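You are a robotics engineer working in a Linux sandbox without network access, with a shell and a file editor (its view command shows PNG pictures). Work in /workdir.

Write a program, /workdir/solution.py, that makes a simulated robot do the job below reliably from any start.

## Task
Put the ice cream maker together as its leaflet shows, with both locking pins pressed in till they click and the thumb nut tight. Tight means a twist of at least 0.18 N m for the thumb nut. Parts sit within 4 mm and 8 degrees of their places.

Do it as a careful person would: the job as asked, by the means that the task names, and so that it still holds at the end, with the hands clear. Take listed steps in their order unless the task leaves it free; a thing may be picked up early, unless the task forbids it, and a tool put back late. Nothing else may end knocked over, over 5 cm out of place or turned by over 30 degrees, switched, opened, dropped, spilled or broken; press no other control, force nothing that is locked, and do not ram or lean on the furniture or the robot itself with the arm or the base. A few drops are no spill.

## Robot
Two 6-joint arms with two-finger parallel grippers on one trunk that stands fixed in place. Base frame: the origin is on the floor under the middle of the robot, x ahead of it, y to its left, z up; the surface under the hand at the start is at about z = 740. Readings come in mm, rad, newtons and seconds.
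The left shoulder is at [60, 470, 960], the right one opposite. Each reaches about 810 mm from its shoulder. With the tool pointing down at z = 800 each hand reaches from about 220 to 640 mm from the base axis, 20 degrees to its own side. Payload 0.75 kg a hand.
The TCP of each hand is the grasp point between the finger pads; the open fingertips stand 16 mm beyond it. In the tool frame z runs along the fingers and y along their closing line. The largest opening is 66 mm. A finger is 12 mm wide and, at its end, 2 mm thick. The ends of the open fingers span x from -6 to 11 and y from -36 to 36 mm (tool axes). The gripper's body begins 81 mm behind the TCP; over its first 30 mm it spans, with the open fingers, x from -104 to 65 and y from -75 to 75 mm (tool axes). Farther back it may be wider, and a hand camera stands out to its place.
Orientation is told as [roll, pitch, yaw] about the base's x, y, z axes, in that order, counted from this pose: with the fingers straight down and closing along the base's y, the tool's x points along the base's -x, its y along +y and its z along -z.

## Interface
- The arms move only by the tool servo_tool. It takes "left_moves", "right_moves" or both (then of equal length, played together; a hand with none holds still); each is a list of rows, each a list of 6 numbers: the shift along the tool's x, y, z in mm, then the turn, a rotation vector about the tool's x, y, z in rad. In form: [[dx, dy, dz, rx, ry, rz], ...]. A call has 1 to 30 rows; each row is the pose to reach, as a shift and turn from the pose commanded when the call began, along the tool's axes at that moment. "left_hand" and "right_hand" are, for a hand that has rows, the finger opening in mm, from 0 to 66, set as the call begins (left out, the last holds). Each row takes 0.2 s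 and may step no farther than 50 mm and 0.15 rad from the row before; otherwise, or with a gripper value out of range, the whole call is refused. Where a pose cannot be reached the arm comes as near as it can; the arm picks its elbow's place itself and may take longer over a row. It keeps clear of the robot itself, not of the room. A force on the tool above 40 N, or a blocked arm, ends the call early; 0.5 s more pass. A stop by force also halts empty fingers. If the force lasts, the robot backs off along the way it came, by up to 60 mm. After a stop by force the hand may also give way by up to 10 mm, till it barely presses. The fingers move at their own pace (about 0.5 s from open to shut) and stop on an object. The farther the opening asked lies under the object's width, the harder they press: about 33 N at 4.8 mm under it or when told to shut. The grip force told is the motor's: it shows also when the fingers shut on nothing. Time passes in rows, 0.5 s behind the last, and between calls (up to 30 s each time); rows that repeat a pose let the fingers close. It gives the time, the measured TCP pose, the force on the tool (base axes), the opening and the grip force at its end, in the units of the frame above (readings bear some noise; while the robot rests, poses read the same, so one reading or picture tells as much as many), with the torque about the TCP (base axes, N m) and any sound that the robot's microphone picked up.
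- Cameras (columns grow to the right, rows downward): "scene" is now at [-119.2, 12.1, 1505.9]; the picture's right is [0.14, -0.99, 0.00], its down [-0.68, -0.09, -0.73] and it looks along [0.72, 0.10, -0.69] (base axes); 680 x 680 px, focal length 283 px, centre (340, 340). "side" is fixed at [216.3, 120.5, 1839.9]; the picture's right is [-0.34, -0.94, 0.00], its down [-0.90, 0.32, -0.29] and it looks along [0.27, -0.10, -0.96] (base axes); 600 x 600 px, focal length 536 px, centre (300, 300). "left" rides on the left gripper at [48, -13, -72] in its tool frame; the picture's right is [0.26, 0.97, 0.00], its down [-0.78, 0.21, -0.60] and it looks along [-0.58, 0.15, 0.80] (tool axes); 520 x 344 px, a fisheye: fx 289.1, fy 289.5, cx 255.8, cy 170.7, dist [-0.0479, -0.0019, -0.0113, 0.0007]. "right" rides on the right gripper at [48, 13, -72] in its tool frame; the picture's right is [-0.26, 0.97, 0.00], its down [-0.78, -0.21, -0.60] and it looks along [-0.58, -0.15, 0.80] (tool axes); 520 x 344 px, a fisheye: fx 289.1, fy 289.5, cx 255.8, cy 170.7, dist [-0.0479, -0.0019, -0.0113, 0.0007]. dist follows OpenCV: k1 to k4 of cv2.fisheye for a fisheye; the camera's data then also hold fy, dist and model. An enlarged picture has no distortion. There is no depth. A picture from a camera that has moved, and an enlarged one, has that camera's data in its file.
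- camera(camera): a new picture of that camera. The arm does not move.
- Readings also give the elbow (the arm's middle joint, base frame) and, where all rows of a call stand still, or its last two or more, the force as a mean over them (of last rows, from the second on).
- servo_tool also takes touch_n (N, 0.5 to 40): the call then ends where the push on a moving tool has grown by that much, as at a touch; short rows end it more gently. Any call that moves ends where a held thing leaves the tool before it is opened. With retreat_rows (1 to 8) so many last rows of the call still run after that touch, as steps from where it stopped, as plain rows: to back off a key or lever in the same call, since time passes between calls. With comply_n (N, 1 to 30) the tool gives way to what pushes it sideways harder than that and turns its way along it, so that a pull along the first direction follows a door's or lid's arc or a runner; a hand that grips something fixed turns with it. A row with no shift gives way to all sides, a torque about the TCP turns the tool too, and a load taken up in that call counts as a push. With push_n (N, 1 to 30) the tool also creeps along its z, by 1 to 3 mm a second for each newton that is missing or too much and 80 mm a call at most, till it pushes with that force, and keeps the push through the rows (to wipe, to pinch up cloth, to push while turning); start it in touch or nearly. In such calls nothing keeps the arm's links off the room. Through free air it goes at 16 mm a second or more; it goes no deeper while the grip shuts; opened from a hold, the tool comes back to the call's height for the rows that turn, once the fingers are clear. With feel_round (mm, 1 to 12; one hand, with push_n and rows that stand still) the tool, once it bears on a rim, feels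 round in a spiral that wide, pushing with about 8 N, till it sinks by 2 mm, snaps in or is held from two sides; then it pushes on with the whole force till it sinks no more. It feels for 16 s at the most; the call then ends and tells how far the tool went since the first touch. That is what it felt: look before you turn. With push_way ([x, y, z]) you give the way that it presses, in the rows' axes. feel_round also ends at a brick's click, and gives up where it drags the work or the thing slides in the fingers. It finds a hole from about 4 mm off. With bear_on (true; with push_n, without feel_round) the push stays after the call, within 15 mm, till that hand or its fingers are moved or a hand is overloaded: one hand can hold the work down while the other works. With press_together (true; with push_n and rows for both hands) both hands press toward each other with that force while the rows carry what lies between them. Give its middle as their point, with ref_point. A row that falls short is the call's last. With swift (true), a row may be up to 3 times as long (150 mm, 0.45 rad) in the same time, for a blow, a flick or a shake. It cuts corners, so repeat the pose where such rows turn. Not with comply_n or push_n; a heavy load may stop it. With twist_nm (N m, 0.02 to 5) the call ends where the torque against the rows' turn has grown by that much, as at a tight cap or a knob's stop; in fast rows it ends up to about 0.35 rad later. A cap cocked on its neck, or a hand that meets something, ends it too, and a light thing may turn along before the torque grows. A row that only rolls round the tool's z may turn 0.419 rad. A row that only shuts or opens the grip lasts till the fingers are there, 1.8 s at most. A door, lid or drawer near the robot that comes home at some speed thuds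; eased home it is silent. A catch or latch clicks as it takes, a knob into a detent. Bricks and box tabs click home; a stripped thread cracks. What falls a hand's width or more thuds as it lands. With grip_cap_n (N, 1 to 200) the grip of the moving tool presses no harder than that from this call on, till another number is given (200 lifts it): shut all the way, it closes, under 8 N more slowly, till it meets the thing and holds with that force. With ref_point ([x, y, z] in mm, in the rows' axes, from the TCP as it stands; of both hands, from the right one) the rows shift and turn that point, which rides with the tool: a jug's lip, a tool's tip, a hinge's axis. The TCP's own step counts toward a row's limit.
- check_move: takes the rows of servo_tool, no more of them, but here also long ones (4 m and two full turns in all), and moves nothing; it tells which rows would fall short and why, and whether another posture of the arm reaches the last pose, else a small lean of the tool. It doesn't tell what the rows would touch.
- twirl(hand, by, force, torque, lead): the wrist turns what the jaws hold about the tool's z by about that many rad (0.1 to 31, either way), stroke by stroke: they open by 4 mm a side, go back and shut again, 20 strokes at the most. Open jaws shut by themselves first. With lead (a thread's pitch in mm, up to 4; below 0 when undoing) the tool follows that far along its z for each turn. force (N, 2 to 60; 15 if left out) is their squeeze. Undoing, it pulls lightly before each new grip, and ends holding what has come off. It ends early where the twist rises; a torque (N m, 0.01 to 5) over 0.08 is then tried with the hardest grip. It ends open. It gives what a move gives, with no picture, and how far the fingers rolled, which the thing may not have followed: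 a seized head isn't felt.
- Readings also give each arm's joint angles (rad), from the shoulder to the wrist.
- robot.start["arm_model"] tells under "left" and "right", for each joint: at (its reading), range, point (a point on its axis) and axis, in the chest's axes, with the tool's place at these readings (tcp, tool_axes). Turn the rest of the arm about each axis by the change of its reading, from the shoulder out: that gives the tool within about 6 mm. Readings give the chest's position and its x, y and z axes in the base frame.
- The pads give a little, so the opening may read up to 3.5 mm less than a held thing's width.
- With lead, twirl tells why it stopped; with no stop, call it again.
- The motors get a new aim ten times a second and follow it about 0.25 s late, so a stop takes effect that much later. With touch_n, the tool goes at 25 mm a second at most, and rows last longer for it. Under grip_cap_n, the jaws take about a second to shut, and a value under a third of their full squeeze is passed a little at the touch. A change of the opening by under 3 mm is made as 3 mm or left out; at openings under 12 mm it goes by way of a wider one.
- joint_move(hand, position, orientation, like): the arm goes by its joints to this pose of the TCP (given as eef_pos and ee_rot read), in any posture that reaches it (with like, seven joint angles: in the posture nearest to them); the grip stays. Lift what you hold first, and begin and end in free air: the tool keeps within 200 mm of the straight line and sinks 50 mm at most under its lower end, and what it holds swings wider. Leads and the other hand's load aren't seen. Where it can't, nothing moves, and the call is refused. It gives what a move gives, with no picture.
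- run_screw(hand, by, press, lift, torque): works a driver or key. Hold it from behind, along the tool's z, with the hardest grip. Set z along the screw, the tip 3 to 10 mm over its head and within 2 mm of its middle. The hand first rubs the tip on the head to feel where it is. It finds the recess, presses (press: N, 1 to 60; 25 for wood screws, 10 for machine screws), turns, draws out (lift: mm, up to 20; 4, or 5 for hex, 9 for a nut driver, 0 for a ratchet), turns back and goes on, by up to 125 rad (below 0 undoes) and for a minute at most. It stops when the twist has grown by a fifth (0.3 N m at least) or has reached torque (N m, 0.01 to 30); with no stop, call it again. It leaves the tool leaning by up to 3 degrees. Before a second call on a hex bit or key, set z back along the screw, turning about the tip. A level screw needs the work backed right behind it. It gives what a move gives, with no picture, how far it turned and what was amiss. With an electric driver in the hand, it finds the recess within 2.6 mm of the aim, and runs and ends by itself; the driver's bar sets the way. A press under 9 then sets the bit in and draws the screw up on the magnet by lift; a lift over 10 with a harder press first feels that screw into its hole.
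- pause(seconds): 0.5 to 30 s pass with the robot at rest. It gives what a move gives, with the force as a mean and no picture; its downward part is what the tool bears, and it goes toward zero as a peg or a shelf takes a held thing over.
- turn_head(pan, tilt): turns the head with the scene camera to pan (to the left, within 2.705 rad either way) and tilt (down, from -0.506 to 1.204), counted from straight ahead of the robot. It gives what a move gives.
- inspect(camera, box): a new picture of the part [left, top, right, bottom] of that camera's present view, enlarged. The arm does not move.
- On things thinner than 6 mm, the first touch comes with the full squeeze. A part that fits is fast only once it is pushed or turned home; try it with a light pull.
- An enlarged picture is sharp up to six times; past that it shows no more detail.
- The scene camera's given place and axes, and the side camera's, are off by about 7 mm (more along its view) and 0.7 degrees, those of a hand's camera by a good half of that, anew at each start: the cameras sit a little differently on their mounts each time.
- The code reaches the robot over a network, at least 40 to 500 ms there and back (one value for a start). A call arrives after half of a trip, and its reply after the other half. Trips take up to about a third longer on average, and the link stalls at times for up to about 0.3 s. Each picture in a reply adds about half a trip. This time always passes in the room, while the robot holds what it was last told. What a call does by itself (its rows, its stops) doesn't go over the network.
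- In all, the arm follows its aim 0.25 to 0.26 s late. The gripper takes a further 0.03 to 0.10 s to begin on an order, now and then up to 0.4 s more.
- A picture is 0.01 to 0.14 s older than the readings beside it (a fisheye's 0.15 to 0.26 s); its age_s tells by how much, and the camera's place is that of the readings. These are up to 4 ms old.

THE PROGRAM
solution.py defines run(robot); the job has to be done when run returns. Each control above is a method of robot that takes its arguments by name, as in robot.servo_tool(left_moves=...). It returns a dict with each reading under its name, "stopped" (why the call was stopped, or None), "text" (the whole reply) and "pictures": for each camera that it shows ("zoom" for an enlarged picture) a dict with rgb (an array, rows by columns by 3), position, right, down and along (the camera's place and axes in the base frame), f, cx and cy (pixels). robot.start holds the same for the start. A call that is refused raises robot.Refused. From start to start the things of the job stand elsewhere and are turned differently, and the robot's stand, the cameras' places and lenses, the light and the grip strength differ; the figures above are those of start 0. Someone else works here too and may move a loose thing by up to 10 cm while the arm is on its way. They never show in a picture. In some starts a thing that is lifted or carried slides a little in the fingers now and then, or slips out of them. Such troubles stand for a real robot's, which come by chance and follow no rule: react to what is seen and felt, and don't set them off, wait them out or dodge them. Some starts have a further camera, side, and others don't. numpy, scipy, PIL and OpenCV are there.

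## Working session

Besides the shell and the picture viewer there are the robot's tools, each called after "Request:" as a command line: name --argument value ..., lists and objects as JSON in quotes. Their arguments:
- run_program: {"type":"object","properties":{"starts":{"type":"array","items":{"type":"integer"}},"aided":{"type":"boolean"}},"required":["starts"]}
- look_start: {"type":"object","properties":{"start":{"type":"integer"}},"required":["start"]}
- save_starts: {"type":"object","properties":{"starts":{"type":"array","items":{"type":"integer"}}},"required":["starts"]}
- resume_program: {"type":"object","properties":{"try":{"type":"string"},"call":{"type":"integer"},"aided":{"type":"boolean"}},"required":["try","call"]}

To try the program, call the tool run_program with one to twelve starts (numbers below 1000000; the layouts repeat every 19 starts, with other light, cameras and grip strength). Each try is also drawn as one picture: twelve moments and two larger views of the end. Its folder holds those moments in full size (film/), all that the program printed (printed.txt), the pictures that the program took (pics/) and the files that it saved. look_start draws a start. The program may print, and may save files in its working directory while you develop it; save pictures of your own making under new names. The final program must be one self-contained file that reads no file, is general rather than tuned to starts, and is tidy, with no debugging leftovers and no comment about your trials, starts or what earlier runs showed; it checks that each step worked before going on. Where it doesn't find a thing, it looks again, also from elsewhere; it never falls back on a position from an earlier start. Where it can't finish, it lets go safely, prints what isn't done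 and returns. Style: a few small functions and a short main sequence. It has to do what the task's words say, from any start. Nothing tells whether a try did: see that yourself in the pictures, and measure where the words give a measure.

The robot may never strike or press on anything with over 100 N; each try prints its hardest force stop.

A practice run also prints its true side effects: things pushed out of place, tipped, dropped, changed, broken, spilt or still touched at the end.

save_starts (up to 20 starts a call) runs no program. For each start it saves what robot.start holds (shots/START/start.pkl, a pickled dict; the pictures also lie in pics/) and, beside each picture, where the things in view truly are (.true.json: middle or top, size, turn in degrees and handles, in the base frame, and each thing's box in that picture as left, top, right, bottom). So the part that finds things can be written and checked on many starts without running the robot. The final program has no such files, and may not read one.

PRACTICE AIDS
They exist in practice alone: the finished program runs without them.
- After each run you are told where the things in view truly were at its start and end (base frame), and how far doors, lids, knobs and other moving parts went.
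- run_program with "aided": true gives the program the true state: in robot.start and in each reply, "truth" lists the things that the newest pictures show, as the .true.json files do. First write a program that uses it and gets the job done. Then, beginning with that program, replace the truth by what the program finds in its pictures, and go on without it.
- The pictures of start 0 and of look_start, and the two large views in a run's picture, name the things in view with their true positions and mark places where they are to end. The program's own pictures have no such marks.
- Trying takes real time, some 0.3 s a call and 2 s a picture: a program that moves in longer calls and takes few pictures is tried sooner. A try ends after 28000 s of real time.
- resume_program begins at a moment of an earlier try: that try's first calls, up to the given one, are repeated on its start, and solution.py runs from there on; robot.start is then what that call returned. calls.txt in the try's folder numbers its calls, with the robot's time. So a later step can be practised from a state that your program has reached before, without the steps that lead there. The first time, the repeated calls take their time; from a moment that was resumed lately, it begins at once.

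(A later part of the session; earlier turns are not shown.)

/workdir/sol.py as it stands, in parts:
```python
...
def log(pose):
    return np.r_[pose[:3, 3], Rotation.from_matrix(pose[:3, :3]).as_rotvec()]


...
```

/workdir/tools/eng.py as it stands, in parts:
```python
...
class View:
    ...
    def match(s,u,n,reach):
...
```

```bash
cd /workdir; cat tools/dev.py e1.py e6.py tools/sh.sh tools/build.py; cat /tmp/tw.py; ls; ls tries 2>/dev/null | tail -15
```

```text
# ---- development hooks
import pickle as _pk, time as _time, io as _io, os as _os, traceback as _tb
np.set_printoptions(precision=2,suppress=True,linewidth=200)
_T0=_time.time();_LOG=open('log.txt','w');_N={'call':0,'pic':0,'clock':0};_REC=[];_TRU={};_TN={TUB:'ice cream tub',CAN:'cream can',PACK:'ice pack',DASHER:'dasher',LID:'cream can lid',BAR:'cross bar',PIN:'locking pin',CRANK:'hand crank',NUT:'thumb nut',PACK_TRAY:'ice pack tray',CAN_TRAY:'cream can tray'};_TR=[]
def note(*a,show=False):
    s=' '.join('%.2f'%x if isinstance(x,(float,np.floating)) else str(x) for x in a)
    _LOG.write('[%d %.0f %.0f] %s\n'%(_N['call'],_N['clock'],_time.time()-_T0,s));_LOG.flush()
    if show: print(s)
def d6(T): return log(T)*[1,1,1,57.3,57.3,57.3]
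class Spy:
    def __init__(s,r): s.r=r;s.start=r.start;s.Refused=r.Refused;s.truth=r.start.get('truth')
    def __getattr__(s,k):
        def f(**kw):
            r=getattr(s.r,k)(**kw);_N['call']+=1;_N['clock']=r.get('clock',_N['clock'])
            if 'truth' in r: s.truth=r['truth'];_TRU.update({n:[(t.get('centre'),t.get('yaw'),t.get('tilt')) for t in r['truth'] if t['name']==n] for n in {t['name'] for t in r['truth']}})
            if k=='inspect': _N['pic']+=1
            q=dict(r);q['pictures']={n:{**p,'rgb':cv2.imencode('.png',p['rgb'])[1]} for n,p in r.get('pictures',{}).items()};_REC.append((k,kw,q))
            if r.get('stopped') or k not in('servo_tool','inspect','joint_move') or any(w in r['text'] for w in('heard',)):
                note('TEXT',k,[l for l in r['text'].split('\n') if not l.startswith(('left_','right_','chest','head','clock','truth'))][:6])
            return r
        return f
_track=Bench.track
def _t(self,view,body,*a):
    p0=inv(view.pose)@body.pose;q=_track(self,view,body,*a)
    if q is not None:
        p=inv(view.pose)@body.pose;c=shift(*body.shape.middle)
        note('  pic',view.n,view.camera.name,'f%d'%view.focus,body.name,float(q),d6(inv(p0@c)@p@c).round(1))
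        B=[(x.shape,inv(view.pose)@x.pose) for x in self.parts if x is not body]+[b for b in view.blockers if b[0] is not body.shape]
        E=view.visible_edges(body.shape,p,B,400);_TR.append((view.n,view.camera.name,_SN[body.shape],q,p,[(_SN[a],c) for a,c in B]))
        for u in view.pixels(outline(E,p)[0])[0] if len(E) else []: cv2.circle(view.im,tuple(int(x) for x in u*8),7,(0,255,0) if q>GOOD_FIT else (255,0,255),-1,cv2.LINE_AA,3)
    cv2.imwrite('v%03d.jpg'%view.n,view.im[...,::-1],[1,90]);return q
Bench.track=_t
_look=Bench.look
def _l(self,*a,**k):
    v=_look(self,*a,**k);v.n=_N['pic'];v.im=v.rgb.copy();return v
Bench.look=_l
_move=Arm.move
def _m(self,path,*a,**k):
    r=_move(self,path,*a,**k);T=self.chain(path[-1])[-1];H=self.chain(self.joints)[-1]
    note('  move',self.name,len(path),self.hand.pose[:3,3].round(),'err',(H-T)[:3,3].round(1),'w',self.opening);return r
Arm.move=_m
_grip=Arm.grip
def _g(self,o):
    r=_grip(self,o);note('grip',self.name,o,self.opening,r[self.name+'_grip_force'],r[self.name+'_ft_force']);return r
Arm.grip=_g
_detect=detect
def detect(views,shape,*a):
    t=_time.time();p,s=_detect(views,shape,*a);note('detect',NAMES[shape],len(views),float(s),at(p,shape.middle).round(),'tilt',round(np.degrees(np.arccos(min(1,p[2,2])))),'%.1fs'%(_time.time()-t));return p,s
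_plan=Plan.__init__
def _pl(s,bench,arm,part,goals,rise,*a):
    t=_time.time();_plan(s,bench,arm,part,goals,rise,*a);g=s.grasp
    note('plan',arm.name,part.name,part.pose[:3,3].round(),'cost',float(s.cost),'w',g.width,g.opening,'pitch',round(np.degrees(np.arccos(-g.pose[2,2]))),'q',arm.solve(part.pose@g.pose).round(1),arm.solve(s.goal@g.pose).round(1),'%.1fs'%(_time.time()-t))
Plan.__init__=_pl
_roll=Arm.roll
def _r(s,a):
    r=_roll(s,a);note('  roll',float(a),float(r),s.joints[5],s.opening,s.hand.pose[:3,3].round(1));return r
Arm.roll=_r
def _wrap(cls,name,post):
    f=getattr(cls,name)
    def g(self,*a,**k):
        try: r=f(self,*a,**k)
        except Trouble as t: note('TROUBLE in',name,t);raise
        post(self,r,a);return r
    setattr(cls,name,g)
def _true(p):
    c=_TRU.get(_TN[p.shape]);m=at(p.pose,p.shape.middle)
    if not c: return ''
    x=min(c,key=lambda x:norm(m-x[0]));return 'TRUE %s est-true %s'%(x,(m-x[0]).round(1))
_sight=sight
def sight(b,plan,r):
    _sight(b,plan,r);note('SIGHT',plan.part.name,'tilt',round(np.degrees(np.arccos(min(1,plan.part.pose[2,2])))),_true(plan.part))
_fish=fish_out
def fish_out(*a): note('FISH OUT',show=True);return _fish(*a)
def _off(s): return d6(inv(s.base.pose@s.seat)@s.part.pose).round(1)
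_wrap(Insertion,'look',lambda s,r,a:note('LOOK',s.part.name,_off(s),'base',d6(inv(s.bench.parts[0].pose)@s.base.pose if s.base.parent else s.base.pose).round(1),'hand',d6(inv(DOWN)@s.part.local).round(1) if s.arm.load else '',_true(s.part)))
_wrap(Insertion,'aim',lambda s,r,a:note('AIM',s.part.name,a,_off(s)))
_wrap(Insertion,'sink',lambda s,r,a:note('SINK',s.part.name,a,r,_off(s)))
_wrap(Insertion,'rub',lambda s,r,a:note('RUB',s.part.name,a,r,_off(s)))
_wrap(Insertion,'settle',lambda s,r,a:note('SEATED',s.part.name,_off(s)))
_TI=Trouble.__init__
def _ti(s,*a): note('Trouble:',*a);_TI(s,*a)
Trouble.__init__=_ti
_SH={k:v for k,v in list(globals().items()) if isinstance(v,Shape)};_SH.update(F0=FINGERS[0],F1=FINGERS[1])
_SN={v:k for k,v in _SH.items()}
class _P(_pk.Pickler):
    def persistent_id(s,o):
        if isinstance(o,Spy): return 'robot'
        if isinstance(o,Shape): return [k for k,v in _SH.items() if v is o][0]
        if isinstance(o,type) and globals().get(o.__name__) is o: return 'class '+o.__name__
def checkpoint(name,state):
    with open('ck_%s.pkl'%name,'wb') as f: _P(f,2).dump(state)
    note('CHECKPOINT',name,'call',_N['call']+_N.get('base',0))
def restore(path,robot):
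    class U(_pk.Unpickler):
        def persistent_load(s,k): return robot if k=='robot' else globals()[k[6:]] if k.startswith('class ') else _SH[k]
    robot.start=_pk.load(open(_os.path.dirname(path)+'/rec.pkl','rb'))[0]
    tag='CHECKPOINT '+_os.path.basename(path)[3:-4]+' ';_N['base']=int([l for l in open(_os.path.dirname(path)+'/log.txt') if tag in l][0].split()[-1])
    return U(open(path,'rb')).load()
def txt(r): return [l[:400] for l in r['text'].split('\n') if not l.startswith(('left','right_','right j','chest','head','truth','clock'))]
def tru(robot,name): return [(t['centre'],t['yaw'],t['tilt']) for t in robot.truth or [] if t['name']==name]
def one(b,shape): return [p for p in b.parts if p.shape is shape][0]
def guarded(main):
    def run(robot):
        robot=Spy(robot);t=_time.time()
        try: main(robot)
        except Exception: note(_tb.format_exc()[-500:],show=True)
        note('calls',_N['call'],'pics',_N['pic'],'clock',_N['clock'],'real %.0f'%(_time.time()-t),show=True)
        _pk.dump((robot.start,_REC),open('rec.pkl','wb'));_pk.dump(_TR,open('tracks.pkl','wb'))
    return run
_undone=undone;_draw=draw_near;_recover=recover;_put=put_aside
def draw_near(b):
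    n=sum(p.parent is not None for p in b.parts)+len(b.locked);checkpoint('%d_%d'%(n,_N['call']+_N.get('base',0)),b);_draw(b)
def recover(b):
    print('  at call',_N['call']+_N.get('base',0));checkpoint('trouble_%d'%(_N['call']+_N.get('base',0)),b);_recover(b)
def put_aside(b,arm,g): note('PUT ASIDE',arm.load.name,show=True);_put(b,arm,g)
def go_on(bench,most=8):
    for _ in range(most):
        try: return assemble(bench)
        except Trouble as trouble:
            print("Trying again:", trouble);recover(bench)
    print("Not fitted:", ", ".join(undone(bench)))
def resume(name,robot):
    b=restore('/workdir/runs/'+name,robot)
    for k,v in dict(locked=[],missed=[],last_seen={}).items(): b.__dict__.setdefault(k,v)
    for a in b.arms: a.__dict__.setdefault('clicked',False)
    return b
@guarded
def run(robot):
    go_on(Bench(robot))
def show(b,t):
    b.robot.inspect(camera='scene',box=[290,400,410,520]);T={x['name']:x for x in b.robot.truth}
    try:
        n,d,c,u=(T[k] for k in('thumb nut','dasher','hand crank','ice cream tub'))
        note('S',t,'nut-d %d crank-d %d tilt %d dasher %d tub %d z %d'%((n['yaw']-d['yaw'])%360,(c['yaw']-d['yaw']+45)%90-45,c['tilt'],d['yaw'],u['yaw'],n['centre'][2]))
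    except KeyError: note('S',t,list(T))
def bear(arm,aim,force):
    point=arm.hand.pose[:3,3];axes=arm.axes(aim)
    gives=-force*(axes[Z]+np.cross(axes[3:].T,point)[:,Z])/STIFFNESS
    c=aim-arm.lags.mean(0)+gives;c[5]=arm.command[5]
    return arm.send([c]*4)
@guarded
def run(robot):
    b=resume('032_start133/ck_14_577.pkl',robot);arm,holder=b.arms;nut,=b.fitted(NUT)
    job=Insertion(b,arm,nut,nut.parent,nut.parent.pose@shift(z=NUT_SEAT))
    hold_crank(b,holder);b.travel(arm,over_nut(job,50),35);job.look();show(b,'held')
    for height in (25,12,5): arm.go(over_nut(job,height),8,learn=0.7)
    done=0
    for k in range(14):
        arm.roll(-SWING);arm.home_in(over_nut(job));arm.grip(0);aim=arm.joints;bear(arm,aim,24)
        if k<5: t=arm.roll(SWING);show(b,'stroke %d twist %.2f z %.1f'%(k,t,arm.hand.pose[2,3]))
        else:
            if k==5: checkpoint('near',b)
            t=n=0
            while arm.command[5]<SWING-.2 and t<.42 and n<8:
                t=arm.roll(arm.command[5]+(.5 if t<.12 and not done else .15));n+=t>.12
                if t>.09 or arm.command[5]>SWING-.2: show(b,'at %.1f twist %.2f z %.1f w %.1f'%(arm.command[5],t,arm.hand.pose[2,3],arm.opening))
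            done+=t>.2
        bear(arm,aim,0);arm.grip(35);show(b,'open')
        if done>4: break
    arm.go(arm.hand.pose @ shift(z=-STAND_OFF));withdraw(holder);show(b,'end')
show(){ awk -v a=$2 -v b=$3 '{c=substr($1,2)+0} c>=a && c<=b' /workdir/runs/*_start$1/log.txt | sed 's/np.float64//g; s/\([0-9]\.[0-9]\)[0-9]\{3,\}/\1/g; s/  */ /g; s/^\[\([0-9]*\) [0-9]* [0-9]*\]/\1/' | cut -c1-${4:-220}; }
import glob,sys
src=''.join(open(f).read() for f in sorted(glob.glob('/workdir/src/[a-z]_*.py')))
open('/workdir/sol.py','w').write(src)
extra=''.join('\n\n'+open(f).read() for f in sys.argv[1:])
open('/workdir/solution.py','w').write(src+extra)
import sys,re
for s in sys.argv[1:]:
    print('==',s);cur=[];on=False
    for l in open('runs/%s/log.txt'%s):
        m=re.match(r'\[(\d+) .*?\]\s+(.*)',l)
        if not m: continue
        c,t=m.groups()
        if t.startswith('LOOK thumb') : print(c,t[:170])
        if t.startswith('grip left 0'): cur=[c+' w'+t.split()[3]+' F'+t.split()[4]+':'];on=True
        elif t.startswith('roll') and on:
            p=t.replace('[',' ').replace(']',' ').split();cur.append('%d/%.0f'%(round(float(p[2])*100),float(p[7])-900)+('' if float(p[4])>24.9 else 'w%.0f'%float(p[4])))
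        elif t.startswith('grip left 35') or t.startswith('Trouble'):
            if on and len(cur)>1 and (max(int(x.split('/')[0]) for x in cur[1:])>11 or t[0]=='T'): print(' '.join(cur))
            elif on and len(cur)>1: print(cur[0],len(cur)-1,cur[-1],end=' | ')
            if t[0]=='T' and len(cur)>1: print('   ',t[:90])
            on=False;cur=[]
__pycache__
ba5.pkl
e1.py
e2.py
e3.py
e4.py
e5.py
e6.py
old
pics
runs
shots
sol.py
solution.py
src
start0
t1.py
t10.py
t11.py
t12.py
t13.py
t14.py
t2.py
t3.py
t4.py
t5.py
t6.py
t7.py
t8.py
t9.py
tools
```

```bash
cd /workdir; ls runs | tail -14; python3 /tmp/tw.py 035_start153 035_start155 035_start157 035_start164 2>&1 | cut -c1-330
```

```text
033_start133
034_start133
035_start153
035_start154
035_start155
035_start157
035_start158
035_start159
035_start160
035_start161
035_start162
035_start164
035_start165
035_start166
== 035_start153
518 LOOK thumb nut [ 6.3 -1.2 58.9  2.8  0.1  0. ] base [ 2.5 -1.4 18.5 -0.1 -1.   2.2] hand [ -1.9  -0.1 -20.3   7.9   8.9  74.8] TRUE ([326.0, -5.0, 988.0], 9.0, 2) est-tru
521 LOOK thumb nut [2.  1.3 9.6 0.5 0.1 0.3] base [ 2.5 -1.4 18.6 -0.1 -1.   2.2] hand [ -1.6   0.  -20.6   7.8   8.7  74.8] TRUE ([319.0, -4.0, 938.0], 9.0, 4) est-true [ 1.
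536 LOOK thumb nut [-0.7 -0.7  5.1  0.3 -0.3  0.3] base [ 2.6 -1.5 18.7 -0.  -1.   1.4] hand  TRUE ([318.0, -6.0, 932.0], 9.0, 0) est-true [-0.4  0.8  0.9]
549 LOOK thumb nut [   1.4    1.4    5.    -1.2    0.  -179.9] base [ 2.3 -1.5 18.2 -0.1 -1.   1.8] hand  TRUE ([317.0, -6.0, 932.0], 8.0, 0) est-true [0.7 0.  0.3]
561 w25.70 F27.80: 15/32w19
571 w25.40 F28.20: 1 4/36 | 580 w25.00 F28.40: 1 9/36 | 589 w25.40 F28.10: 12 4/36 | 608 w25.40 F27.60: 6/39 7/39 4/38 6/38 5/37 5/37 8/36 26/36 21/35 5/34w24 12/34w21 19/36w13 21/36w12
628 w25.00 F27.70: 7/40 7/40 9/39 7/38 4/37 4/36 7/36 11/36 1/35w23 14/34w20 10/35w13 17/35w12
650 w25.40 F28.30: 12 6/40 | 668 w25.40 F28.50: 12 5/39 | 689 w25.40 F27.80: 12 7/36 | 709 w25.40 F27.70: 0/41 12/41 16/41 17/40 19/40 25/40 23/40 22/40 29/39 28/39 34/37
726 w25.40 F28.10: 36/36 35/35 11/35 7/33w21 75/33w23
739 LOOK thumb nut [ 0.3  1.   0.  -0.6 -0.1 -0. ] base [ 2.5 -1.  18.  -0.2 -1.   1.2] hand  TRUE ([318.0, -8.0, 926.0], -119.0, 0) est-true [-0.   0.4  1.1]
== 035_start155
922 LOOK thumb nut [-0.3 -2.4 62.3  1.3  0.7  1.5] base [   2.1   -5.7   17.4    1.4   -2.4 -175.8] hand [ -3.3   0.6 -18.7  -1.8   7.6 -45.1] TRUE ([320.0, 0.0, 988.0], -18.
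925 LOOK thumb nut [-0.3 -1.8 15.1 -0.2  0.6  0.2] base [   2.1   -5.7   17.5    1.4   -2.4 -175.8] hand [ -3.4   0.6 -18.6  -1.7   7.7 -45.2] TRUE ([319.0, 0.0, 941.0], -20.
938 LOOK thumb nut [0.7 0.6 6.5 1.1 0.6 0. ] base [   2.3   -5.7   17.5    1.3   -2.4 -176. ] hand  TRUE ([321.0, 0.0, 932.0], -21.0, 0) est-true [-7.3 -4.9  1.2]
951 LOOK thumb nut [   0.2   -1.6    5.8    0.8   -1.6 -135.1] base [   2.2   -5.6   17.5    1.3   -2.4 -174.9] hand  TRUE ([321.0, 0.0, 932.0], -21.0, 0) est-true [-6.8 -5.5
962 w25.40 F32.50: 1 3/38 | 970 w26.00 F32.90: 1 8/38 | 978 w26.10 F33.10: 1 6/38 | 986 w26.30 F33.10: 1 3/38 | 995 w26.30 F33.40: 12 7/38 | 1013 w25.20 F33.40: 12 5/38 | 1031 w25.90 F33.10: 12 7/39 | 1050 w26.30 F33.10: 7/41 5/40 5/40 10/40 42/39 21/39 23/38w25 12/38w24 21/37w24 17/38w24 26/37w24 16/37w24 4/36w21
    Trouble: the left arm stopped: stopped in row 3 (left hand): the held thing left the tool;
1090 LOOK thumb nut [  -1.3   -1.8    0.2    0.6   -5.9 -135.1] base [   2.3   -5.6   17.5    1.4   -2.4 -175.2] hand  TRUE ([318.0, 0.0, 926.0], -87.0, 1) est-true [-5.6 -5.8
1103 w25.40 F32.80: 19/41 23/40 52/40
1113 w25.20 F33.00: 25/40 46/39
1120 w25.70 F33.10: 21/38 18/36 55/36
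1128 w25.20 F32.80: 55/37
1137 w25.90 F33.00: 38/37 18/35 35/35 44/35
1149 LOOK thumb nut [-0.9 -1.  -1.3  0.2 -1.  -0. ] base [   2.4   -5.    17.4    1.1   -2.5 -175.3] hand  TRUE ([318.0, -2.0, 926.0], -171.0, 0) est-true [-5.4 -4.5 -0.8]
== 035_start157
839 LOOK thumb nut [ 0.5  1.8 57.4  0.2  3.1  0. ] base [-1.2 -0.3 16.6 -0.2  0.3 -0.5] hand [  0.6  -0.3 -21.9  -4.8 -12.3  29.6] TRUE ([304.0, 15.0, 983.0], -96.0, 3) est-t
842 LOOK thumb nut [ 4.1 -2.5 16.6 -1.1 -1.4  0.2] base [-1.2 -0.3 16.6 -0.2  0.3 -0.5] hand [  1.2  -0.4 -22.   -5.5 -13.7  29.5] TRUE ([305.0, 19.0, 943.0], -96.0, 7) est-t
858 LOOK thumb nut [-0.5  0.1  5.7  0.1  0.6  0.1] base [-1.4 -0.3 16.6 -0.2  0.2 -0.4] hand  TRUE ([305.0, 14.0, 932.0], -95.0, 0) est-true [ 3.3 -1.8 -0.1]
871 LOOK thumb nut [  0.6  -0.9   6.2  -1.4   0.9 179.7] base [-1.5 -0.3 16.4 -0.2  0.2  0.1] hand  TRUE ([305.0, 14.0, 932.0], -95.0, 0) est-true [ 3.  -2.1  0.2]
883 w25.20 F31.00: 1 4/40 | 891 w25.90 F31.00: 1 9/38 | 899 w26.20 F31.00: 1 4/38 | 907 w26.40 F30.20: 1 6/38 | 915 w25.70 F31.20: 8 5/37 | 931 w25.40 F30.80: 12 5/37 | 949 w25.90 F30.70: 12 4/36 | 967 w25.90 F31.10: 5/37 5/37 4/37 7/37 31/36 42/35 41/35
980 w26.20 F31.00: 14/38 22/38 23/38 26/38 28/38 28/37
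994 LOOK thumb nut [-0.6 -0.1  1.1 -0.2  0.1  0. ] base [-2.  -0.4 16.6 -0.2  0.2  0.1] hand  TRUE ([305.0, 16.0, 926.0], 161.0, 0) est-true [ 2.3 -2.1  1.4]
== 035_start164
526 LOOK thumb nut [-0.1 -4.  60.7 -1.5  0.2 -1.2] base [-1.6 -1.5 17.3  0.1  0.4  3.5] hand [  -5.6    0.5  -19.3   -9.4    6.  -127.4] TRUE ([309.0, 13.0, 986.0], -124.0, 6
529 LOOK thumb nut [ 0.5  1.4 15.3 -0.1 -0.  -0.1] base [-1.6 -1.5 17.2  0.1  0.4  3.5] hand [  -5.6    0.5  -19.3   -9.5    6.  -127.4] TRUE ([313.0, 10.0, 940.0], -123.0, 7
548 LOOK thumb nut [-0.6  0.6 18.1 -0.4 -0.7  0.8] base [-1.9 -1.8 17.5  0.1  0.5  2.8] hand [  -5.6    0.5  -19.1  -10.1    6.1 -127.4] TRUE ([314.0, 11.0, 943.0], -123.0, 6
563 LOOK thumb nut [ 3.3 -1.7  6.3 -4.7 -4.1 -0.5] base [-1.9 -1.9 17.6  0.1  0.5  2.6] hand  TRUE ([312.0, 9.0, 932.0], -123.0, 0) est-true [-7.   2.2  1.1]
574 LOOK thumb nut [ 0.2  2.   6.5  1.7 -0.7 45.2] base [-2.  -1.6 17.5  0.1  0.5  4.7] hand  TRUE ([312.0, 9.0, 932.0], -123.0, 0) est-true [-4.1  1.9  1.4]
585 w25.20 F32.90: 1 11/37 | 595 w25.90 F32.80: 1 4/38 | 603 w26.20 F33.30: 1 5/40 | 612 w26.40 F33.70: 1 5/38 | 620 w25.90 F33.00: 3 2/38 | 630 w25.70 F33.00: 12 2/39 | 653 w26.20 F33.70: 12 6/38 | 671 w26.20 F32.90: 5/39 6/38 1/38 25/37 37/37 38/36 14/36 14/35 11/35 20/35w25 22/35w24 22/35w25 21/35w24 -3/34w21 24/35w12
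    Trouble: the left arm stopped: stopped in row 1 (left hand): the held thing left the tool;
711 LOOK thumb nut [ 1.8  2.5  0.3  2.9  0.1 45.6] base [-2.1 -1.6 17.7  0.1  0.4  5.3] hand  TRUE ([309.0, 10.0, 926.0], 164.0, 1) est-true [-3.4  1.3  1.3]
722 w25.20 F33.00: 21/39 41/39 25/38 7/36 25/36 52/36w25
734 w25.20 F33.70: 24/39 31/39 11/37w22
    Trouble: the left arm stopped: stopped in row 3 (left hand): the held thing left the tool;
763 LOOK thumb nut [ 1.5  2.9 -0.   2.3  0.5 45.7] base [-2.2 -1.6 17.6  0.1  0.4  5. ] hand  TRUE ([310.0, 3.0, 926.0], 101.0, 1) est-true [-3.4  1.5  1. ]
776 w25.90 F32.80: 15/35 41/35 64/35
787 w25.40 F32.60: 27/37 3/36 10/36w25
    Trouble: the left arm stopped: stopped in row 4 (left hand): the held thing left the tool;
817 LOOK thumb nut [ 1.4  2.6  0.1  2.4  0.6 45.7] base [-2.2 -1.7 17.7  0.1  0.4  6.1] hand  TRUE ([310.0, 4.0, 927.0], 92.0, 1) est-true [-4.   1.4  0.1]
828 w25.20 F32.50: 29/38 6/36 36/36 36/36
838 w25.40 F33.00: 27/36 3/35 16/35w24 42/35w24
    Trouble: the left arm stopped: stopped in row 3 (left hand): the held thing left the tool;
867 LOOK thumb nut [ 1.1  2.3 -0.1  2.3  0.6 45.7] base [-2.2 -1.7 17.6  0.1  0.4  6.6] hand  TRUE ([296.0, 8.0, 926.0], 91.0, 0) est-true [-3.7  0.7  0.9]
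878 w25.20 F32.80: 15/38 18/37 49/36
887 w25.20 F33.10: 27/38 12/37 18/37w25 34/37w24
    Trouble: the left arm stopped: stopped in row 3 (left hand): the held thing left the tool;
917 LOOK thumb nut [ 0.7  2.9 -0.1  2.2  0.9 45.8] base [-2.2 -1.6 17.6  0.1  0.4  6.5] hand  TRUE ([296.0, 6.0, 926.0], 90.0, 1) est-true [-3.5  1.9  0.9]
929 w25.20 F33.20: 17/37 15/35 37/35 15/35w24 16/36w23
    Trouble: the left arm stopped: stopped in row 3 (left hand): the held thing left the tool;
959 LOOK thumb nut [ 1.   3.3 -0.   2.1  1.2 46. ] base [-2.2 -1.6 17.6  0.1  0.4  5. ] hand  TRUE ([296.0, 6.0, 927.0], 88.0, 1) est-true [-3.7  1.7 -0.1]
970 w25.20 F32.90: 29/39 7/37 17/36w24
    Trouble: the left arm stopped: stopped in row 3 (left hand): the held thing left the tool;
998 LOOK thumb nut [ 1.   2.4  0.   2.4  1.3 46. ] base [-2.2 -1.7 17.6  0.1  0.4  5.5] hand  TRUE ([295.0, 8.0, 927.0], 88.0, 1) est-true [-3.3  0.7 -0. ]
1008 w25.20 F33.10: 22/37 5/35 7/35 19/36w20
    Trouble: the left arm stopped: stopped in row 3 (left hand): the held thing left the tool;
```

```bash
cd /workdir; grep -h " plan " runs/035_*/log.txt | awk '{for(i=1;i<=NF;i++) if($i=="cost") c=$(i+1); n=$6; if(c>9) print n,$7,c}' | sort | awk '{printf "%s:%s ", $1, $3} END{print ""}' | fold -w 220
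```

```text
cross:10.00 cross:11.20 cross:15.11 cross:15.48 cross:206.75 cross:209.05 cross:209.07 cross:209.07 cross:209.09 cross:209.11 cross:209.13 cross:209.16 cross:209.18 cross:209.27 cross:209.30 cross:209.51 cross:209.55 cro
ss:22.58 cross:23.38 cross:25.76 cross:26.25 cross:26.57 cross:26.90 cross:55.44 cross:55.95 cross:72.23 cross:73.14 cross:78.98 cross:80.30 cross:81.35 cross:81.63 cross:86.34 cross:89.97 ice:18.84 ice:34.44 ice:9.88 ic
e:9.91 locking:10.27 locking:104.27 locking:107.21 locking:11.41 locking:13.20 locking:14.58 locking:15.50 locking:16.21 locking:17.02 locking:19.37 locking:19.93 locking:20.62 locking:206.09 locking:21.12 locking:21.12 
locking:21.20 locking:21.24 locking:21.71 locking:22.27 locking:23.73 locking:9.60 thumb:71.41 thumb:71.63 thumb:75.28 thumb:75.67 thumb:75.72 thumb:75.80 thumb:76.27 thumb:76.40 thumb:81.17 thumb:81.21 thumb:81.44 thumb
:81.49 thumb:81.51 thumb:81.57 
```

```bash
cd /workdir; ls runs/035_start157 | grep -v "^v[0-9]\|^ck_" ; cat runs/035_start157/printed.txt | cut -c1-400 | tail -20; python3 /tmp/tw.py 035_start158 035_start161 035_start162 035_start165 035_start166 2>&1 | grep -v LOOK | cut -c1-330
```

```text
calls.txt
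film
film.png
log.txt
pics
printed.txt
rec.pkl
solution.py
tracks.pkl
Trying again: the left arm stopped: stopped in row 28 (left hand): the held thing left the tool; the commanded pose is now the measured one
  at call 39
Trying again: the locking pin does not go in
  at call 488
PUT ASIDE locking pin
PUT ASIDE locking pin
Trying again: the locking pin does not go in
  at call 703
PUT ASIDE locking pin
Trying again: the locking pin is not where it was
  at call 726
calls 997 pics 198 clock 2110.90 real 10333
== 035_start158
762 w25.20 F32.80: 17/34w19
== 035_start161
596 w25.50 F32.80: 1 6/37 | 607 w25.80 F32.90: 1 4/37 | 615 w26.20 F33.30: 1 5/37 | 624 w26.20 F33.00: 3 1/39 | 634 w26.20 F32.80: 12 3/37 | 653 w25.50 F32.70: 12 8/37 | 672 w25.80 F33.00: 12 8/36 | 692 w26.20 F32.50: 8/39 -1/39 5/38 2/38 35/37 33/36 21/35 37/35w25
706 w26.20 F33.40: 12/39 20/39 13/38 28/37 29/37 31/37
== 035_start162
625 w26.30 F32.90: 1 5/39 | 633 w25.20 F33.20: 1 7/40 | 643 w25.50 F33.00: 1 5/39 | 652 w26.00 F33.40: 3 3/40 | 662 w26.30 F33.30: 12 5/40 | 680 w25.50 F32.90: 12 2/40 | 699 w25.20 F32.50: 12 6/40 | 717 w26.00 F33.10: 7/41 5/41 10/41 11/40 16/40 15/40 17/40 20/40 22/40 27/39 26/39 30/39
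735 w26.00 F32.80: 30/40 32/40 33/40
== 035_start165
589 w25.20 F33.00: 1 3/38 | 597 w25.90 F33.00: 1 3/36 | 608 w26.20 F32.80: 10 3/36 | 624 w26.20 F33.10: 12 4/37 | 642 w26.40 F33.90: 10/38 5/38 5/38 5/38 9/37 22/37 2/36 34/35 19/35 22/35w24 11/34w24 19/34w24 29/34w24 6/34w21
    Trouble: the left arm stopped: stopped in row 4 (left hand): the held thing left the tool;
696 w26.20 F33.20: 17/39 27/39 25/39 29/39 34/39
707 w26.20 F33.00: 34/35 34/35 41/35
== 035_start166
1003 w26.20 F32.90: 1 3/38 | 1011 w25.30 F33.10: 10 7/37 | 1029 w25.60 F32.90: 4/40 2/40 3/40 8/39 7/39 6/39 6/39 19/38 29/38 34/38 37/37
1050 w25.60 F33.10: 14/40 12/40 12/40 16/39 18/39 23/39 28/38 27/38 36/38
```

```bash
cd /workdir; for r in 033 034; do echo == $r; grep " S " runs/${r}_start133/log.txt | sed 's/^\[\([0-9]*\) [0-9]* [0-9]*\]/\1/' | cut -c1-150; done
```

```text
== 033
4 S start nut-d 88 crank-d 0 tilt 7 dasher -3 tub -2 z 932
11 S gripped nut-d 88 crank-d 0 tilt 7 dasher -3 tub -2 z 932
14 S press 0 twist 0.01 hand z 939.4 nut-d 88 crank-d 0 tilt 7 dasher -11 tub -2 z 933
16 S press 0 twist 0.03 hand z 939.6 nut-d 88 crank-d 0 tilt 7 dasher -20 tub -2 z 933
19 S back -0.01 nut-d 88 crank-d 0 tilt 7 dasher -4 tub -2 z 933
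22 S press 8 twist 0.08 hand z 939.4 nut-d 83 crank-d 0 tilt 7 dasher -6 tub -2 z 932
24 S press 8 twist 0.02 hand z 939.4 nut-d 76 crank-d 0 tilt 7 dasher -8 tub -2 z 932
27 S back 0.00 nut-d 76 crank-d 0 tilt 7 dasher 9 tub -2 z 933
30 S press 16 twist 0.02 hand z 939.4 nut-d 69 crank-d 1 tilt 7 dasher 8 tub -2 z 932
32 S press 16 twist 0.07 hand z 939.2 nut-d 60 crank-d 0 tilt 7 dasher 8 tub -2 z 932
35 S back -0.04 nut-d 65 crank-d 0 tilt 7 dasher 20 tub -2 z 932
38 S press 24 twist 0.02 hand z 939.0 nut-d 57 crank-d 0 tilt 7 dasher 20 tub -2 z 932
40 S press 24 twist 0.05 hand z 939.0 nut-d 49 crank-d 0 tilt 7 dasher 20 tub -2 z 932
43 S back -0.05 nut-d 54 crank-d 0 tilt 8 dasher 31 tub -2 z 932
60 S held nut-d 54 crank-d 0 tilt 8 dasher 31 tub -2 z 932
69 S stroke 0 twist 0.04 nut-d 121 crank-d 0 tilt 11 dasher 26 tub -2 z 933
71 S open nut-d 122 crank-d 0 tilt 8 dasher 27 tub -2 z 931
77 S stroke 1 twist 0.05 nut-d 186 crank-d 0 tilt 8 dasher 26 tub -2 z 933
79 S open nut-d 187 crank-d 0 tilt 9 dasher 26 tub -2 z 931
87 S stroke 2 twist 0.09 nut-d 252 crank-d 0 tilt 11 dasher 24 tub -2 z 931
89 S open nut-d 251 crank-d 0 tilt 7 dasher 27 tub -2 z 930
95 S stroke 3 twist 0.06 nut-d 313 crank-d 0 tilt 8 dasher 27 tub -2 z 930
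97 S open nut-d 314 crank-d 0 tilt 7 dasher 27 tub -2 z 929
106 S stroke 4 twist 0.07 nut-d 18 crank-d 1 tilt 7 dasher 26 tub -2 z 928
108 S open nut-d 18 crank-d 1 tilt 7 dasher 26 tub -2 z 928
125 S at 2.9 twist 0.09 nut-d 70 crank-d 4 tilt 4 dasher 24 tub -2 z 927
127 S open nut-d 70 crank-d 4 tilt 4 dasher 24 tub -2 z 927
137 S at 0.4 twist 0.09 nut-d 260 crank-d 6 tilt 2 dasher 22 tub -2 z 927
143 S open nut-d 146 crank-d 8 tilt 1 dasher 21 tub -2 z 926
149 S at -1.6 twist 0.24 nut-d 92 crank-d 8 tilt 1 dasher 18 tub -2 z 927
151 S at -1.5 twist 0.29 nut-d 88 crank-d 7 tilt 0 dasher 17 tub -2 z 927
153 S at -1.4 twist 0.41 nut-d 84 crank-d 8 tilt 0 dasher 15 tub -2 z 927
155 S open nut-d 84 crank-d 8 tilt 0 dasher 17 tub -2 z 926
159 S at -2.1 twist 0.15 nut-d 57 crank-d 8 tilt 0 dasher 17 tub -2 z 926
161 S at -2.0 twist 0.21 nut-d 51 crank-d 8 tilt 0 dasher 17 tub -2 z 926
163 S at -1.9 twist 0.20 nut-d 46 crank-d 8 tilt 0 dasher 17 tub -2 z 926
165 S at -1.8 twist 0.21 nut-d 40 crank-d 7 tilt 0 dasher 17 tub -2 z 927
167 S at -1.7 twist 0.20 nut-d 35 crank-d 8 tilt 0 dasher 16 tub -2 z 926
169 S at -1.6 twist 0.19 nut-d 30 crank-d 8 tilt 1 dasher 16 tub -2 z 926
171 S at -1.5 twist 0.31 nut-d 24 crank-d 8 tilt 1 dasher 16 tub -2 z 927
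173 S open nut-d 25 crank-d 9 tilt 1 dasher 16 tub -2 z 926
== 034
14 S held ['ice cream tub', 'ice pack', 'cream can', 'cream can lid', 'cross bar', 'hand crank', 'locking pin', 'thumb nut', 'cream can tray', 'ice pa
26 S stroke 0 twist 0.04 z 938.2 ['ice cream tub', 'ice pack', 'cream can', 'cream can lid', 'cross bar', 'hand crank', 'locking pin', 'thumb nut', 'c
29 S open ['ice cream tub', 'ice pack', 'cream can', 'cream can lid', 'cross bar', 'hand crank', 'locking pin', 'thumb nut', 'cream can tray', 'ice pa
37 S stroke 1 twist 0.00 z 936.7 ['ice cream tub', 'ice pack', 'cream can', 'cream can lid', 'cross bar', 'hand crank', 'locking pin', 'thumb nut', 'c
40 S open ['ice cream tub', 'ice pack', 'cream can', 'cream can lid', 'cross bar', 'hand crank', 'locking pin', 'thumb nut', 'cream can tray', 'ice pa
47 S stroke 2 twist 0.09 z 937.3 ['ice cream tub', 'ice pack', 'cream can', 'cream can lid', 'cross bar', 'hand crank', 'locking pin', 'thumb nut', 'c
50 S open ['ice cream tub', 'ice pack', 'cream can', 'cream can lid', 'cross bar', 'hand crank', 'locking pin', 'thumb nut', 'cream can tray', 'ice pa
57 S stroke 3 twist 0.08 z 936.6 ['ice cream tub', 'ice pack', 'cream can', 'cream can lid', 'cross bar', 'hand crank', 'locking pin', 'thumb nut', 'c
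60 S open ['ice cream tub', 'ice pack', 'cream can', 'cream can lid', 'cross bar', 'hand crank', 'locking pin', 'thumb nut', 'cream can tray', 'ice pa
68 S stroke 4 twist 0.05 z 937.7 ['ice cream tub', 'ice pack', 'cream can', 'cream can lid', 'cross bar', 'hand crank', 'locking pin', 'thumb nut', 'c
71 S open ['ice cream tub', 'ice pack', 'cream can', 'cream can lid', 'cross bar', 'hand crank', 'locking pin', 'thumb nut', 'cream can tray', 'ice pa
86 S at 2.4 twist 0.02 z 937.1 w 25.4 ['ice cream tub', 'ice pack', 'cream can', 'cream can lid', 'cross bar', 'hand crank', 'locking pin', 'thumb nut
89 S open ['ice cream tub', 'ice pack', 'cream can', 'cream can lid', 'cross bar', 'hand crank', 'locking pin', 'thumb nut', 'cream can tray', 'ice pa
103 S at 0.9 twist 0.11 z 937.6 w 25.1 ['ice cream tub', 'ice pack', 'cream can', 'cream can lid', 'cross bar', 'hand crank', 'locking pin', 'thumb nu
108 S at 2.9 twist 0.08 z 936.8 w 25.1 ['ice cream tub', 'ice pack', 'cream can', 'cream can lid', 'cross bar', 'hand crank', 'locking pin', 'thumb nu
111 S open ['ice cream tub', 'ice pack', 'cream can', 'cream can lid', 'cross bar', 'hand crank', 'locking pin', 'thumb nut', 'cream can tray', 'ice p
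119 S at -1.1 twist 0.10 z 939.3 w 25.7 ['ice cream tub', 'ice pack', 'cream can', 'cream can lid', 'cross bar', 'hand crank', 'locking pin', 'thumb n
121 S at -0.6 twist 0.15 z 939.2 w 25.4 ['ice cream tub', 'ice pack', 'cream can', 'cream can lid', 'cross bar', 'hand crank', 'locking pin', 'thumb n
123 S at -0.5 twist 0.15 z 939.1 w 25.4 ['ice cream tub', 'ice pack', 'cream can', 'cream can lid', 'cross bar', 'hand crank', 'locking pin', 'thumb n
125 S at -0.3 twist 0.20 z 939.1 w 25.4 ['ice cream tub', 'ice pack', 'cream can', 'cream can lid', 'cross bar', 'hand crank', 'locking pin', 'thumb n
127 S at -0.2 twist 0.21 z 939.0 w 25.4 ['ice cream tub', 'ice pack', 'cream can', 'cream can lid', 'cross bar', 'hand crank', 'locking pin', 'thumb n
129 S at -0.0 twist 0.21 z 939.0 w 25.4 ['ice cream tub', 'ice pack', 'cream can', 'cream can lid', 'cross bar', 'hand crank', 'locking pin', 'thumb n
131 S at 0.1 twist 0.26 z 938.9 w 25.4 ['ice cream tub', 'ice pack', 'cream can', 'cream can lid', 'cross bar', 'hand crank', 'locking pin', 'thumb nu
133 S at 0.3 twist 0.29 z 938.9 w 25.4 ['ice cream tub', 'ice pack', 'cream can', 'cream can lid', 'cross bar', 'hand crank', 'locking pin', 'thumb nu
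135 S at 0.4 twist 0.29 z 938.9 w 25.4 ['ice cream tub', 'ice pack', 'cream can', 'cream can lid', 'cross bar', 'hand crank', 'locking pin', 'thumb nu
138 S open ['ice cream tub', 'ice pack', 'cream can', 'cream can lid', 'cross bar', 'hand crank', 'locking pin', 'thumb nut', 'cream can tray', 'ice p
146 S at -2.5 twist 0.31 z 941.3 w 26.1 ['ice cream tub', 'ice pack', 'cream can', 'cream can lid', 'cross bar', 'hand crank', 'locking pin', 'thumb n
148 S at -2.3 twist 0.34 z 941.2 w 26.1 ['ice cream tub', 'ice pack', 'cream can', 'cream can lid', 'cross bar', 'hand crank', 'locking pin', 'thumb n
150 S at -2.2 twist 0.34 z 941.1 w 26.4 ['ice cream tub', 'ice pack', 'cream can', 'cream can lid', 'cross bar', 'hand crank', 'locking pin', 'thumb n
152 S at -2.0 twist 0.28 z 940.8 w 26.1 ['ice cream tub', 'ice pack', 'cream can', 'cream can lid', 'cross bar', 'hand crank', 'locking pin', 'thumb n
154 S at -1.9 twist 0.13 z 939.9 w 25.4 ['ice cream tub', 'ice pack', 'cream can', 'cream can lid', 'cross bar', 'hand crank', 'locking pin', 'thumb n
156 S at -1.7 twist 0.33 z 939.7 w 25.4 ['ice cream tub', 'ice pack', 'cream can', 'cream can lid', 'cross bar', 'hand crank', 'locking pin', 'thumb n
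158 S at -1.6 twist 0.41 z 939.8 w 25.4 ['ice cream tub', 'ice pack', 'cream can', 'cream can lid', 'cross bar', 'hand crank', 'locking pin', 'thumb n
160 S at -1.4 twist 0.46 z 939.7 w 25.4 ['ice cream tub', 'ice pack', 'cream can', 'cream can lid', 'cross bar', 'hand crank', 'locking pin', 'thumb n
163 S open ['ice cream tub', 'ice pack', 'cream can', 'cream can lid', 'cross bar', 'hand crank', 'locking pin', 'thumb nut', 'cream can tray', 'ice p
168 S at -2.5 twist 0.41 z 940.1 w 26.1 ['ice cream tub', 'ice pack', 'cream can', 'cream can lid', 'cross bar', 'hand crank', 'locking pin', 'thumb n
170 S at -2.3 twist 0.37 z 939.6 w 26.4 ['ice cream tub', 'ice pack', 'cream can', 'cream can lid', 'cross bar', 'hand crank', 'locking pin', 'thumb n
172 S at -2.2 twist 0.22 z 939.0 w 26.1 ['ice cream tub', 'ice pack', 'cream can', 'cream can lid', 'cross bar', 'hand crank', 'locking pin', 'thumb n
174 S at -2.0 twist 0.21 z 937.9 w 25.4 ['ice cream tub', 'ice pack', 'cream can', 'cream can lid', 'cross bar', 'hand crank', 'locking pin', 'thumb n
176 S at -1.9 twist 0.41 z 937.6 w 25.4 ['ice cream tub', 'ice pack', 'cream can', 'cream can lid', 'cross bar', 'hand crank', 'locking pin', 'thumb n
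178 S at -1.7 twist 0.49 z 937.6 w 25.4 ['ice cream tub', 'ice pack', 'cream can', 'cream can lid', 'cross bar', 'hand crank', 'locking pin', 'thumb n
181 S open ['ice cream tub', 'ice pack', 'cream can', 'cream can lid', 'cross bar', 'hand crank', 'locking pin', 'thumb nut', 'cream can tray', 'ice p
191 S at -2.5 twist 0.12 z 938.8 w 25.1 ['ice cream tub', 'ice pack', 'cream can', 'cream can lid', 'cross bar', 'hand crank', 'locking pin', 'thumb n
193 S at -2.3 twist 0.51 z 937.7 w 25.1 ['ice cream tub', 'ice pack', 'cream can', 'cream can lid', 'cross bar', 'hand crank', 'locking pin', 'thumb n
196 S open ['ice cream tub', 'ice pack', 'cream can', 'cream can lid', 'cross bar', 'hand crank', 'locking pin', 'thumb nut', 'cream can tray', 'ice p
202 S at -2.3 twist 0.44 z 937.2 w 25.1 ['ice cream tub', 'ice pack', 'cream can', 'cream can lid', 'cross bar', 'hand crank', 'locking pin', 'thumb n
205 S open ['ice cream tub', 'ice pack', 'cream can', 'cream can lid', 'cross bar', 'hand crank', 'locking pin', 'thumb nut', 'cream can tray', 'ice p
209 S end ['ice cream tub', 'ice pack', 'cream can', 'cream can lid', 'cross bar', 'hand crank', 'locking pin', 'thumb nut', 'cream can tray', 'ice pa
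```

```bash
cd /workdir; cat > /tmp/err.py <<'E'
import re,glob,numpy as np
for f in sorted(glob.glob('runs/035_*/log.txt')):
    out=[];n=0
    for l in open(f):
        m=re.match(r'\[(\d+) .*?move (\w+) (\d+) \[.*?\] err \[(.*?)\]',l)
        if m:
            e=np.linalg.norm([float(x) for x in m[4].split()]);n+=1
            if e>12: out.append('%s:%d'%(m[1],e))
    print(f[9:17],n,' '.join(out[:40]))
E
python3 /tmp/err.py; . tools/sh.sh; show 166 820 835 200; show 153 385 397 200
```

```text
start153 385 342:13 397:20
start154 440 655:12 657:603
start155 720 214:13 957:13 1067:15
start157 622 
start158 537 53:14 190:13 302:14 590:13 729:12 770:17 816:24
start159 273 51:15 288:13 296:22 298:48 299:48 300:48 301:49 302:49 303:50 304:46 305:58 307:74 313:15 317:14 340:29 350:21 351:22 352:26 353:41 354:54 355:55 386:21 387:21 388:26 389:40 390:59 391:59 412:20 422:23 423:22 424:23 425:35 426:49 427:50
start160 250 38:13 198:12 291:12 322:12 325:27 326:208 328:217 330:240 331:115 334:18 336:336
start161 379 284:25 286:45 287:43 288:40 289:39 290:39 291:66 292:57 293:65 295:183 302:20 304:13 309:44 312:50 315:49 322:178 326:163
start162 404 
start164 518 367:12 690:14 741:14 794:15 846:13 895:16 977:13
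start165 379 37:12 198:14 555:12 660:14
start166 679 38:12 83:13 100:14 746:13 816:14 964:16
820 pic 171 left f485 tub 0.63 [-0.6 -8.4 0.6 0.2 0.1 5.8]
820 pic 172 scene f1892 tub 0.80 [-0.7 0.3 0.1 -0. 0. 0. ]
821 move left 21 [ 298. 560. 1084.] err [-1.6 -0. 3.5] w 59.20
823 move left 20 [287. 132. 987.] err [-2.4 -2.8 1.3] w 66.00
824 pic 174 left f339 tub 0.87 [ 0.6 0.3 0.4 0. 0. -0.2]
824 pic 174 left f339 tray 0.89 [-0.1 -0.2 -0.3 -0.1 -0. -0. ]
825 move left 19 [304. 135. 981.] err [ 0.5 0.3 -4.3] w 66.00
826 pic 175 left f339 tub 0.75 [ 0.3 -0. 0.8 -0. 0. 0. ]
826 pic 175 left f339 tray 0.83 [-0.1 -0.4 -0.7 -0.1 0. 0. ]
826 detect thumb nut 3 1.24 [290. 116. 752.] tilt 30 1.5s
826 pic 173 scene f1356 thumb nut 0.84 [-0.6 0.5 -0.4 2.3 2.2 1.1]
826 pic 174 left f339 thumb nut 0.68 [-0.1 -0.1 0.1 -1.2 1. -0.4]
826 plan left thumb nut [295. 117. 744.] cost 71.63 w 26.40 40.40 pitch 16 q [-1.2 0.5 2. 1. 0.6 2.6] [-1.1 0.5 1.3 0.1 1.1 2.6] 18.0s
826 plan left thumb nut [295. 117. 744.] cost 71.41 w 26.40 40.40 pitch 16 q [-1.2 0.5 2. 1. 0.6 2.6] [-0.7 0.6 1.8 0.1 1. 0.3] 17.7s
829 TEXT servo_tool ["left hand out of reach, approached as far as the arm can: row 10 (row 10: the arm would meet the robot's body; short by 9.0 mm and 0.017 rad)", "left joints allow a turn about th
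829 Trouble: the left arm stopped: stopped in row 10 (left hand): the force on the tool passed its limit at 40 N (the readings are from after the stop); the commanded pose is now the measured one
829 CHECKPOINT trouble_829 call 829
830 move left 1 [280. 130. 888.] err [-0.7 -1.1 3.9] w 50.20
831 move left 5 [250. 130. 938.] err [-0.5 -2. 10.4] w 50.20
833 move left 53 [ 299. 562. 1080.] err [-0.9 1.5 -0.1] w 50.20
385 move left 3 [417. 9. 951.] err [-2.2 1.4 -7. ] w 0.00
385 CHECKPOINT 10_385 call 385
385 plan left locking pin [542. 387. 753.] cost 16.21 w 20.40 25.40 pitch 50 q [-0.4 0.6 1.9 1.1 0.5 -2.3] [-1. 0.4 1.8 -1.1 0.8 -1.3] 6.7s
385 plan left locking pin [542. 387. 753.] cost 10.27 w 15.50 18.50 pitch 90 q [-0.1 0.7 1.6 -0.3 0.9 0.7] [-1. 0.6 2.1 0.8 1.1 0.5] 1.7s
386 move left 14 [523. 376. 825.] err [-0. 1.4 -3.7] w 17.90
387 pic 105 left f768 tray 0.77 [ 0.1 0.5 1.6 -0. 0.2 -0.1]
387 pic 105 left f768 locking pin 0.70 [-1.1 1.3 -2. -4.2 -0.9 -0.1]
387 SIGHT locking pin tilt 85 TRUE ([533.0, 370.0, 756.0], -39.0, 90) est-true [-2.9 2.3 -0.9]
388 move left 3 [525. 366. 804.] err [ 2. -0.5 4.4] w 17.90
389 pic 106 left f1028 tray 0.88 [-0.1 -0.1 1.2 0. 0.3 -0. ]
389 pic 106 left f1028 locking pin 0.82 [ 0.2 -0.4 -0.5 -2.4 -1.3 -0.1]
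389 SIGHT locking pin tilt 88 TRUE ([533.0, 370.0, 756.0], -39.0, 90) est-true [-2.6 2.6 -0.5]
390 move left 4 [527. 364. 787.] err [3.5 0.9 9.2] w 18.30
391 move left 2 [526. 364. 787.] err [3.5 0.7 9.4] w 18.30
392 move left 2 [527. 364. 787.] err [4. 0.6 9.5] w 18.30
393 move left 2 [527. 363. 786.] err [4. 0.3 9.2] w 18.30
394 move left 2 [527. 363. 786.] err [4.2 0.2 9.2] w 18.30
395 move left 2 [527. 363. 786.] err [4.5 0.1 9.1] w 18.30
395 Trouble: the left hand does not get to its place
395 CHECKPOINT trouble_395 call 395
396 move left 1 [529. 364. 787.] err [1.6 0.8 0.3] w 28.10
397 move left 5 [519. 367. 817.] err [ -5.8 -2. -19.7] w 28.50
```

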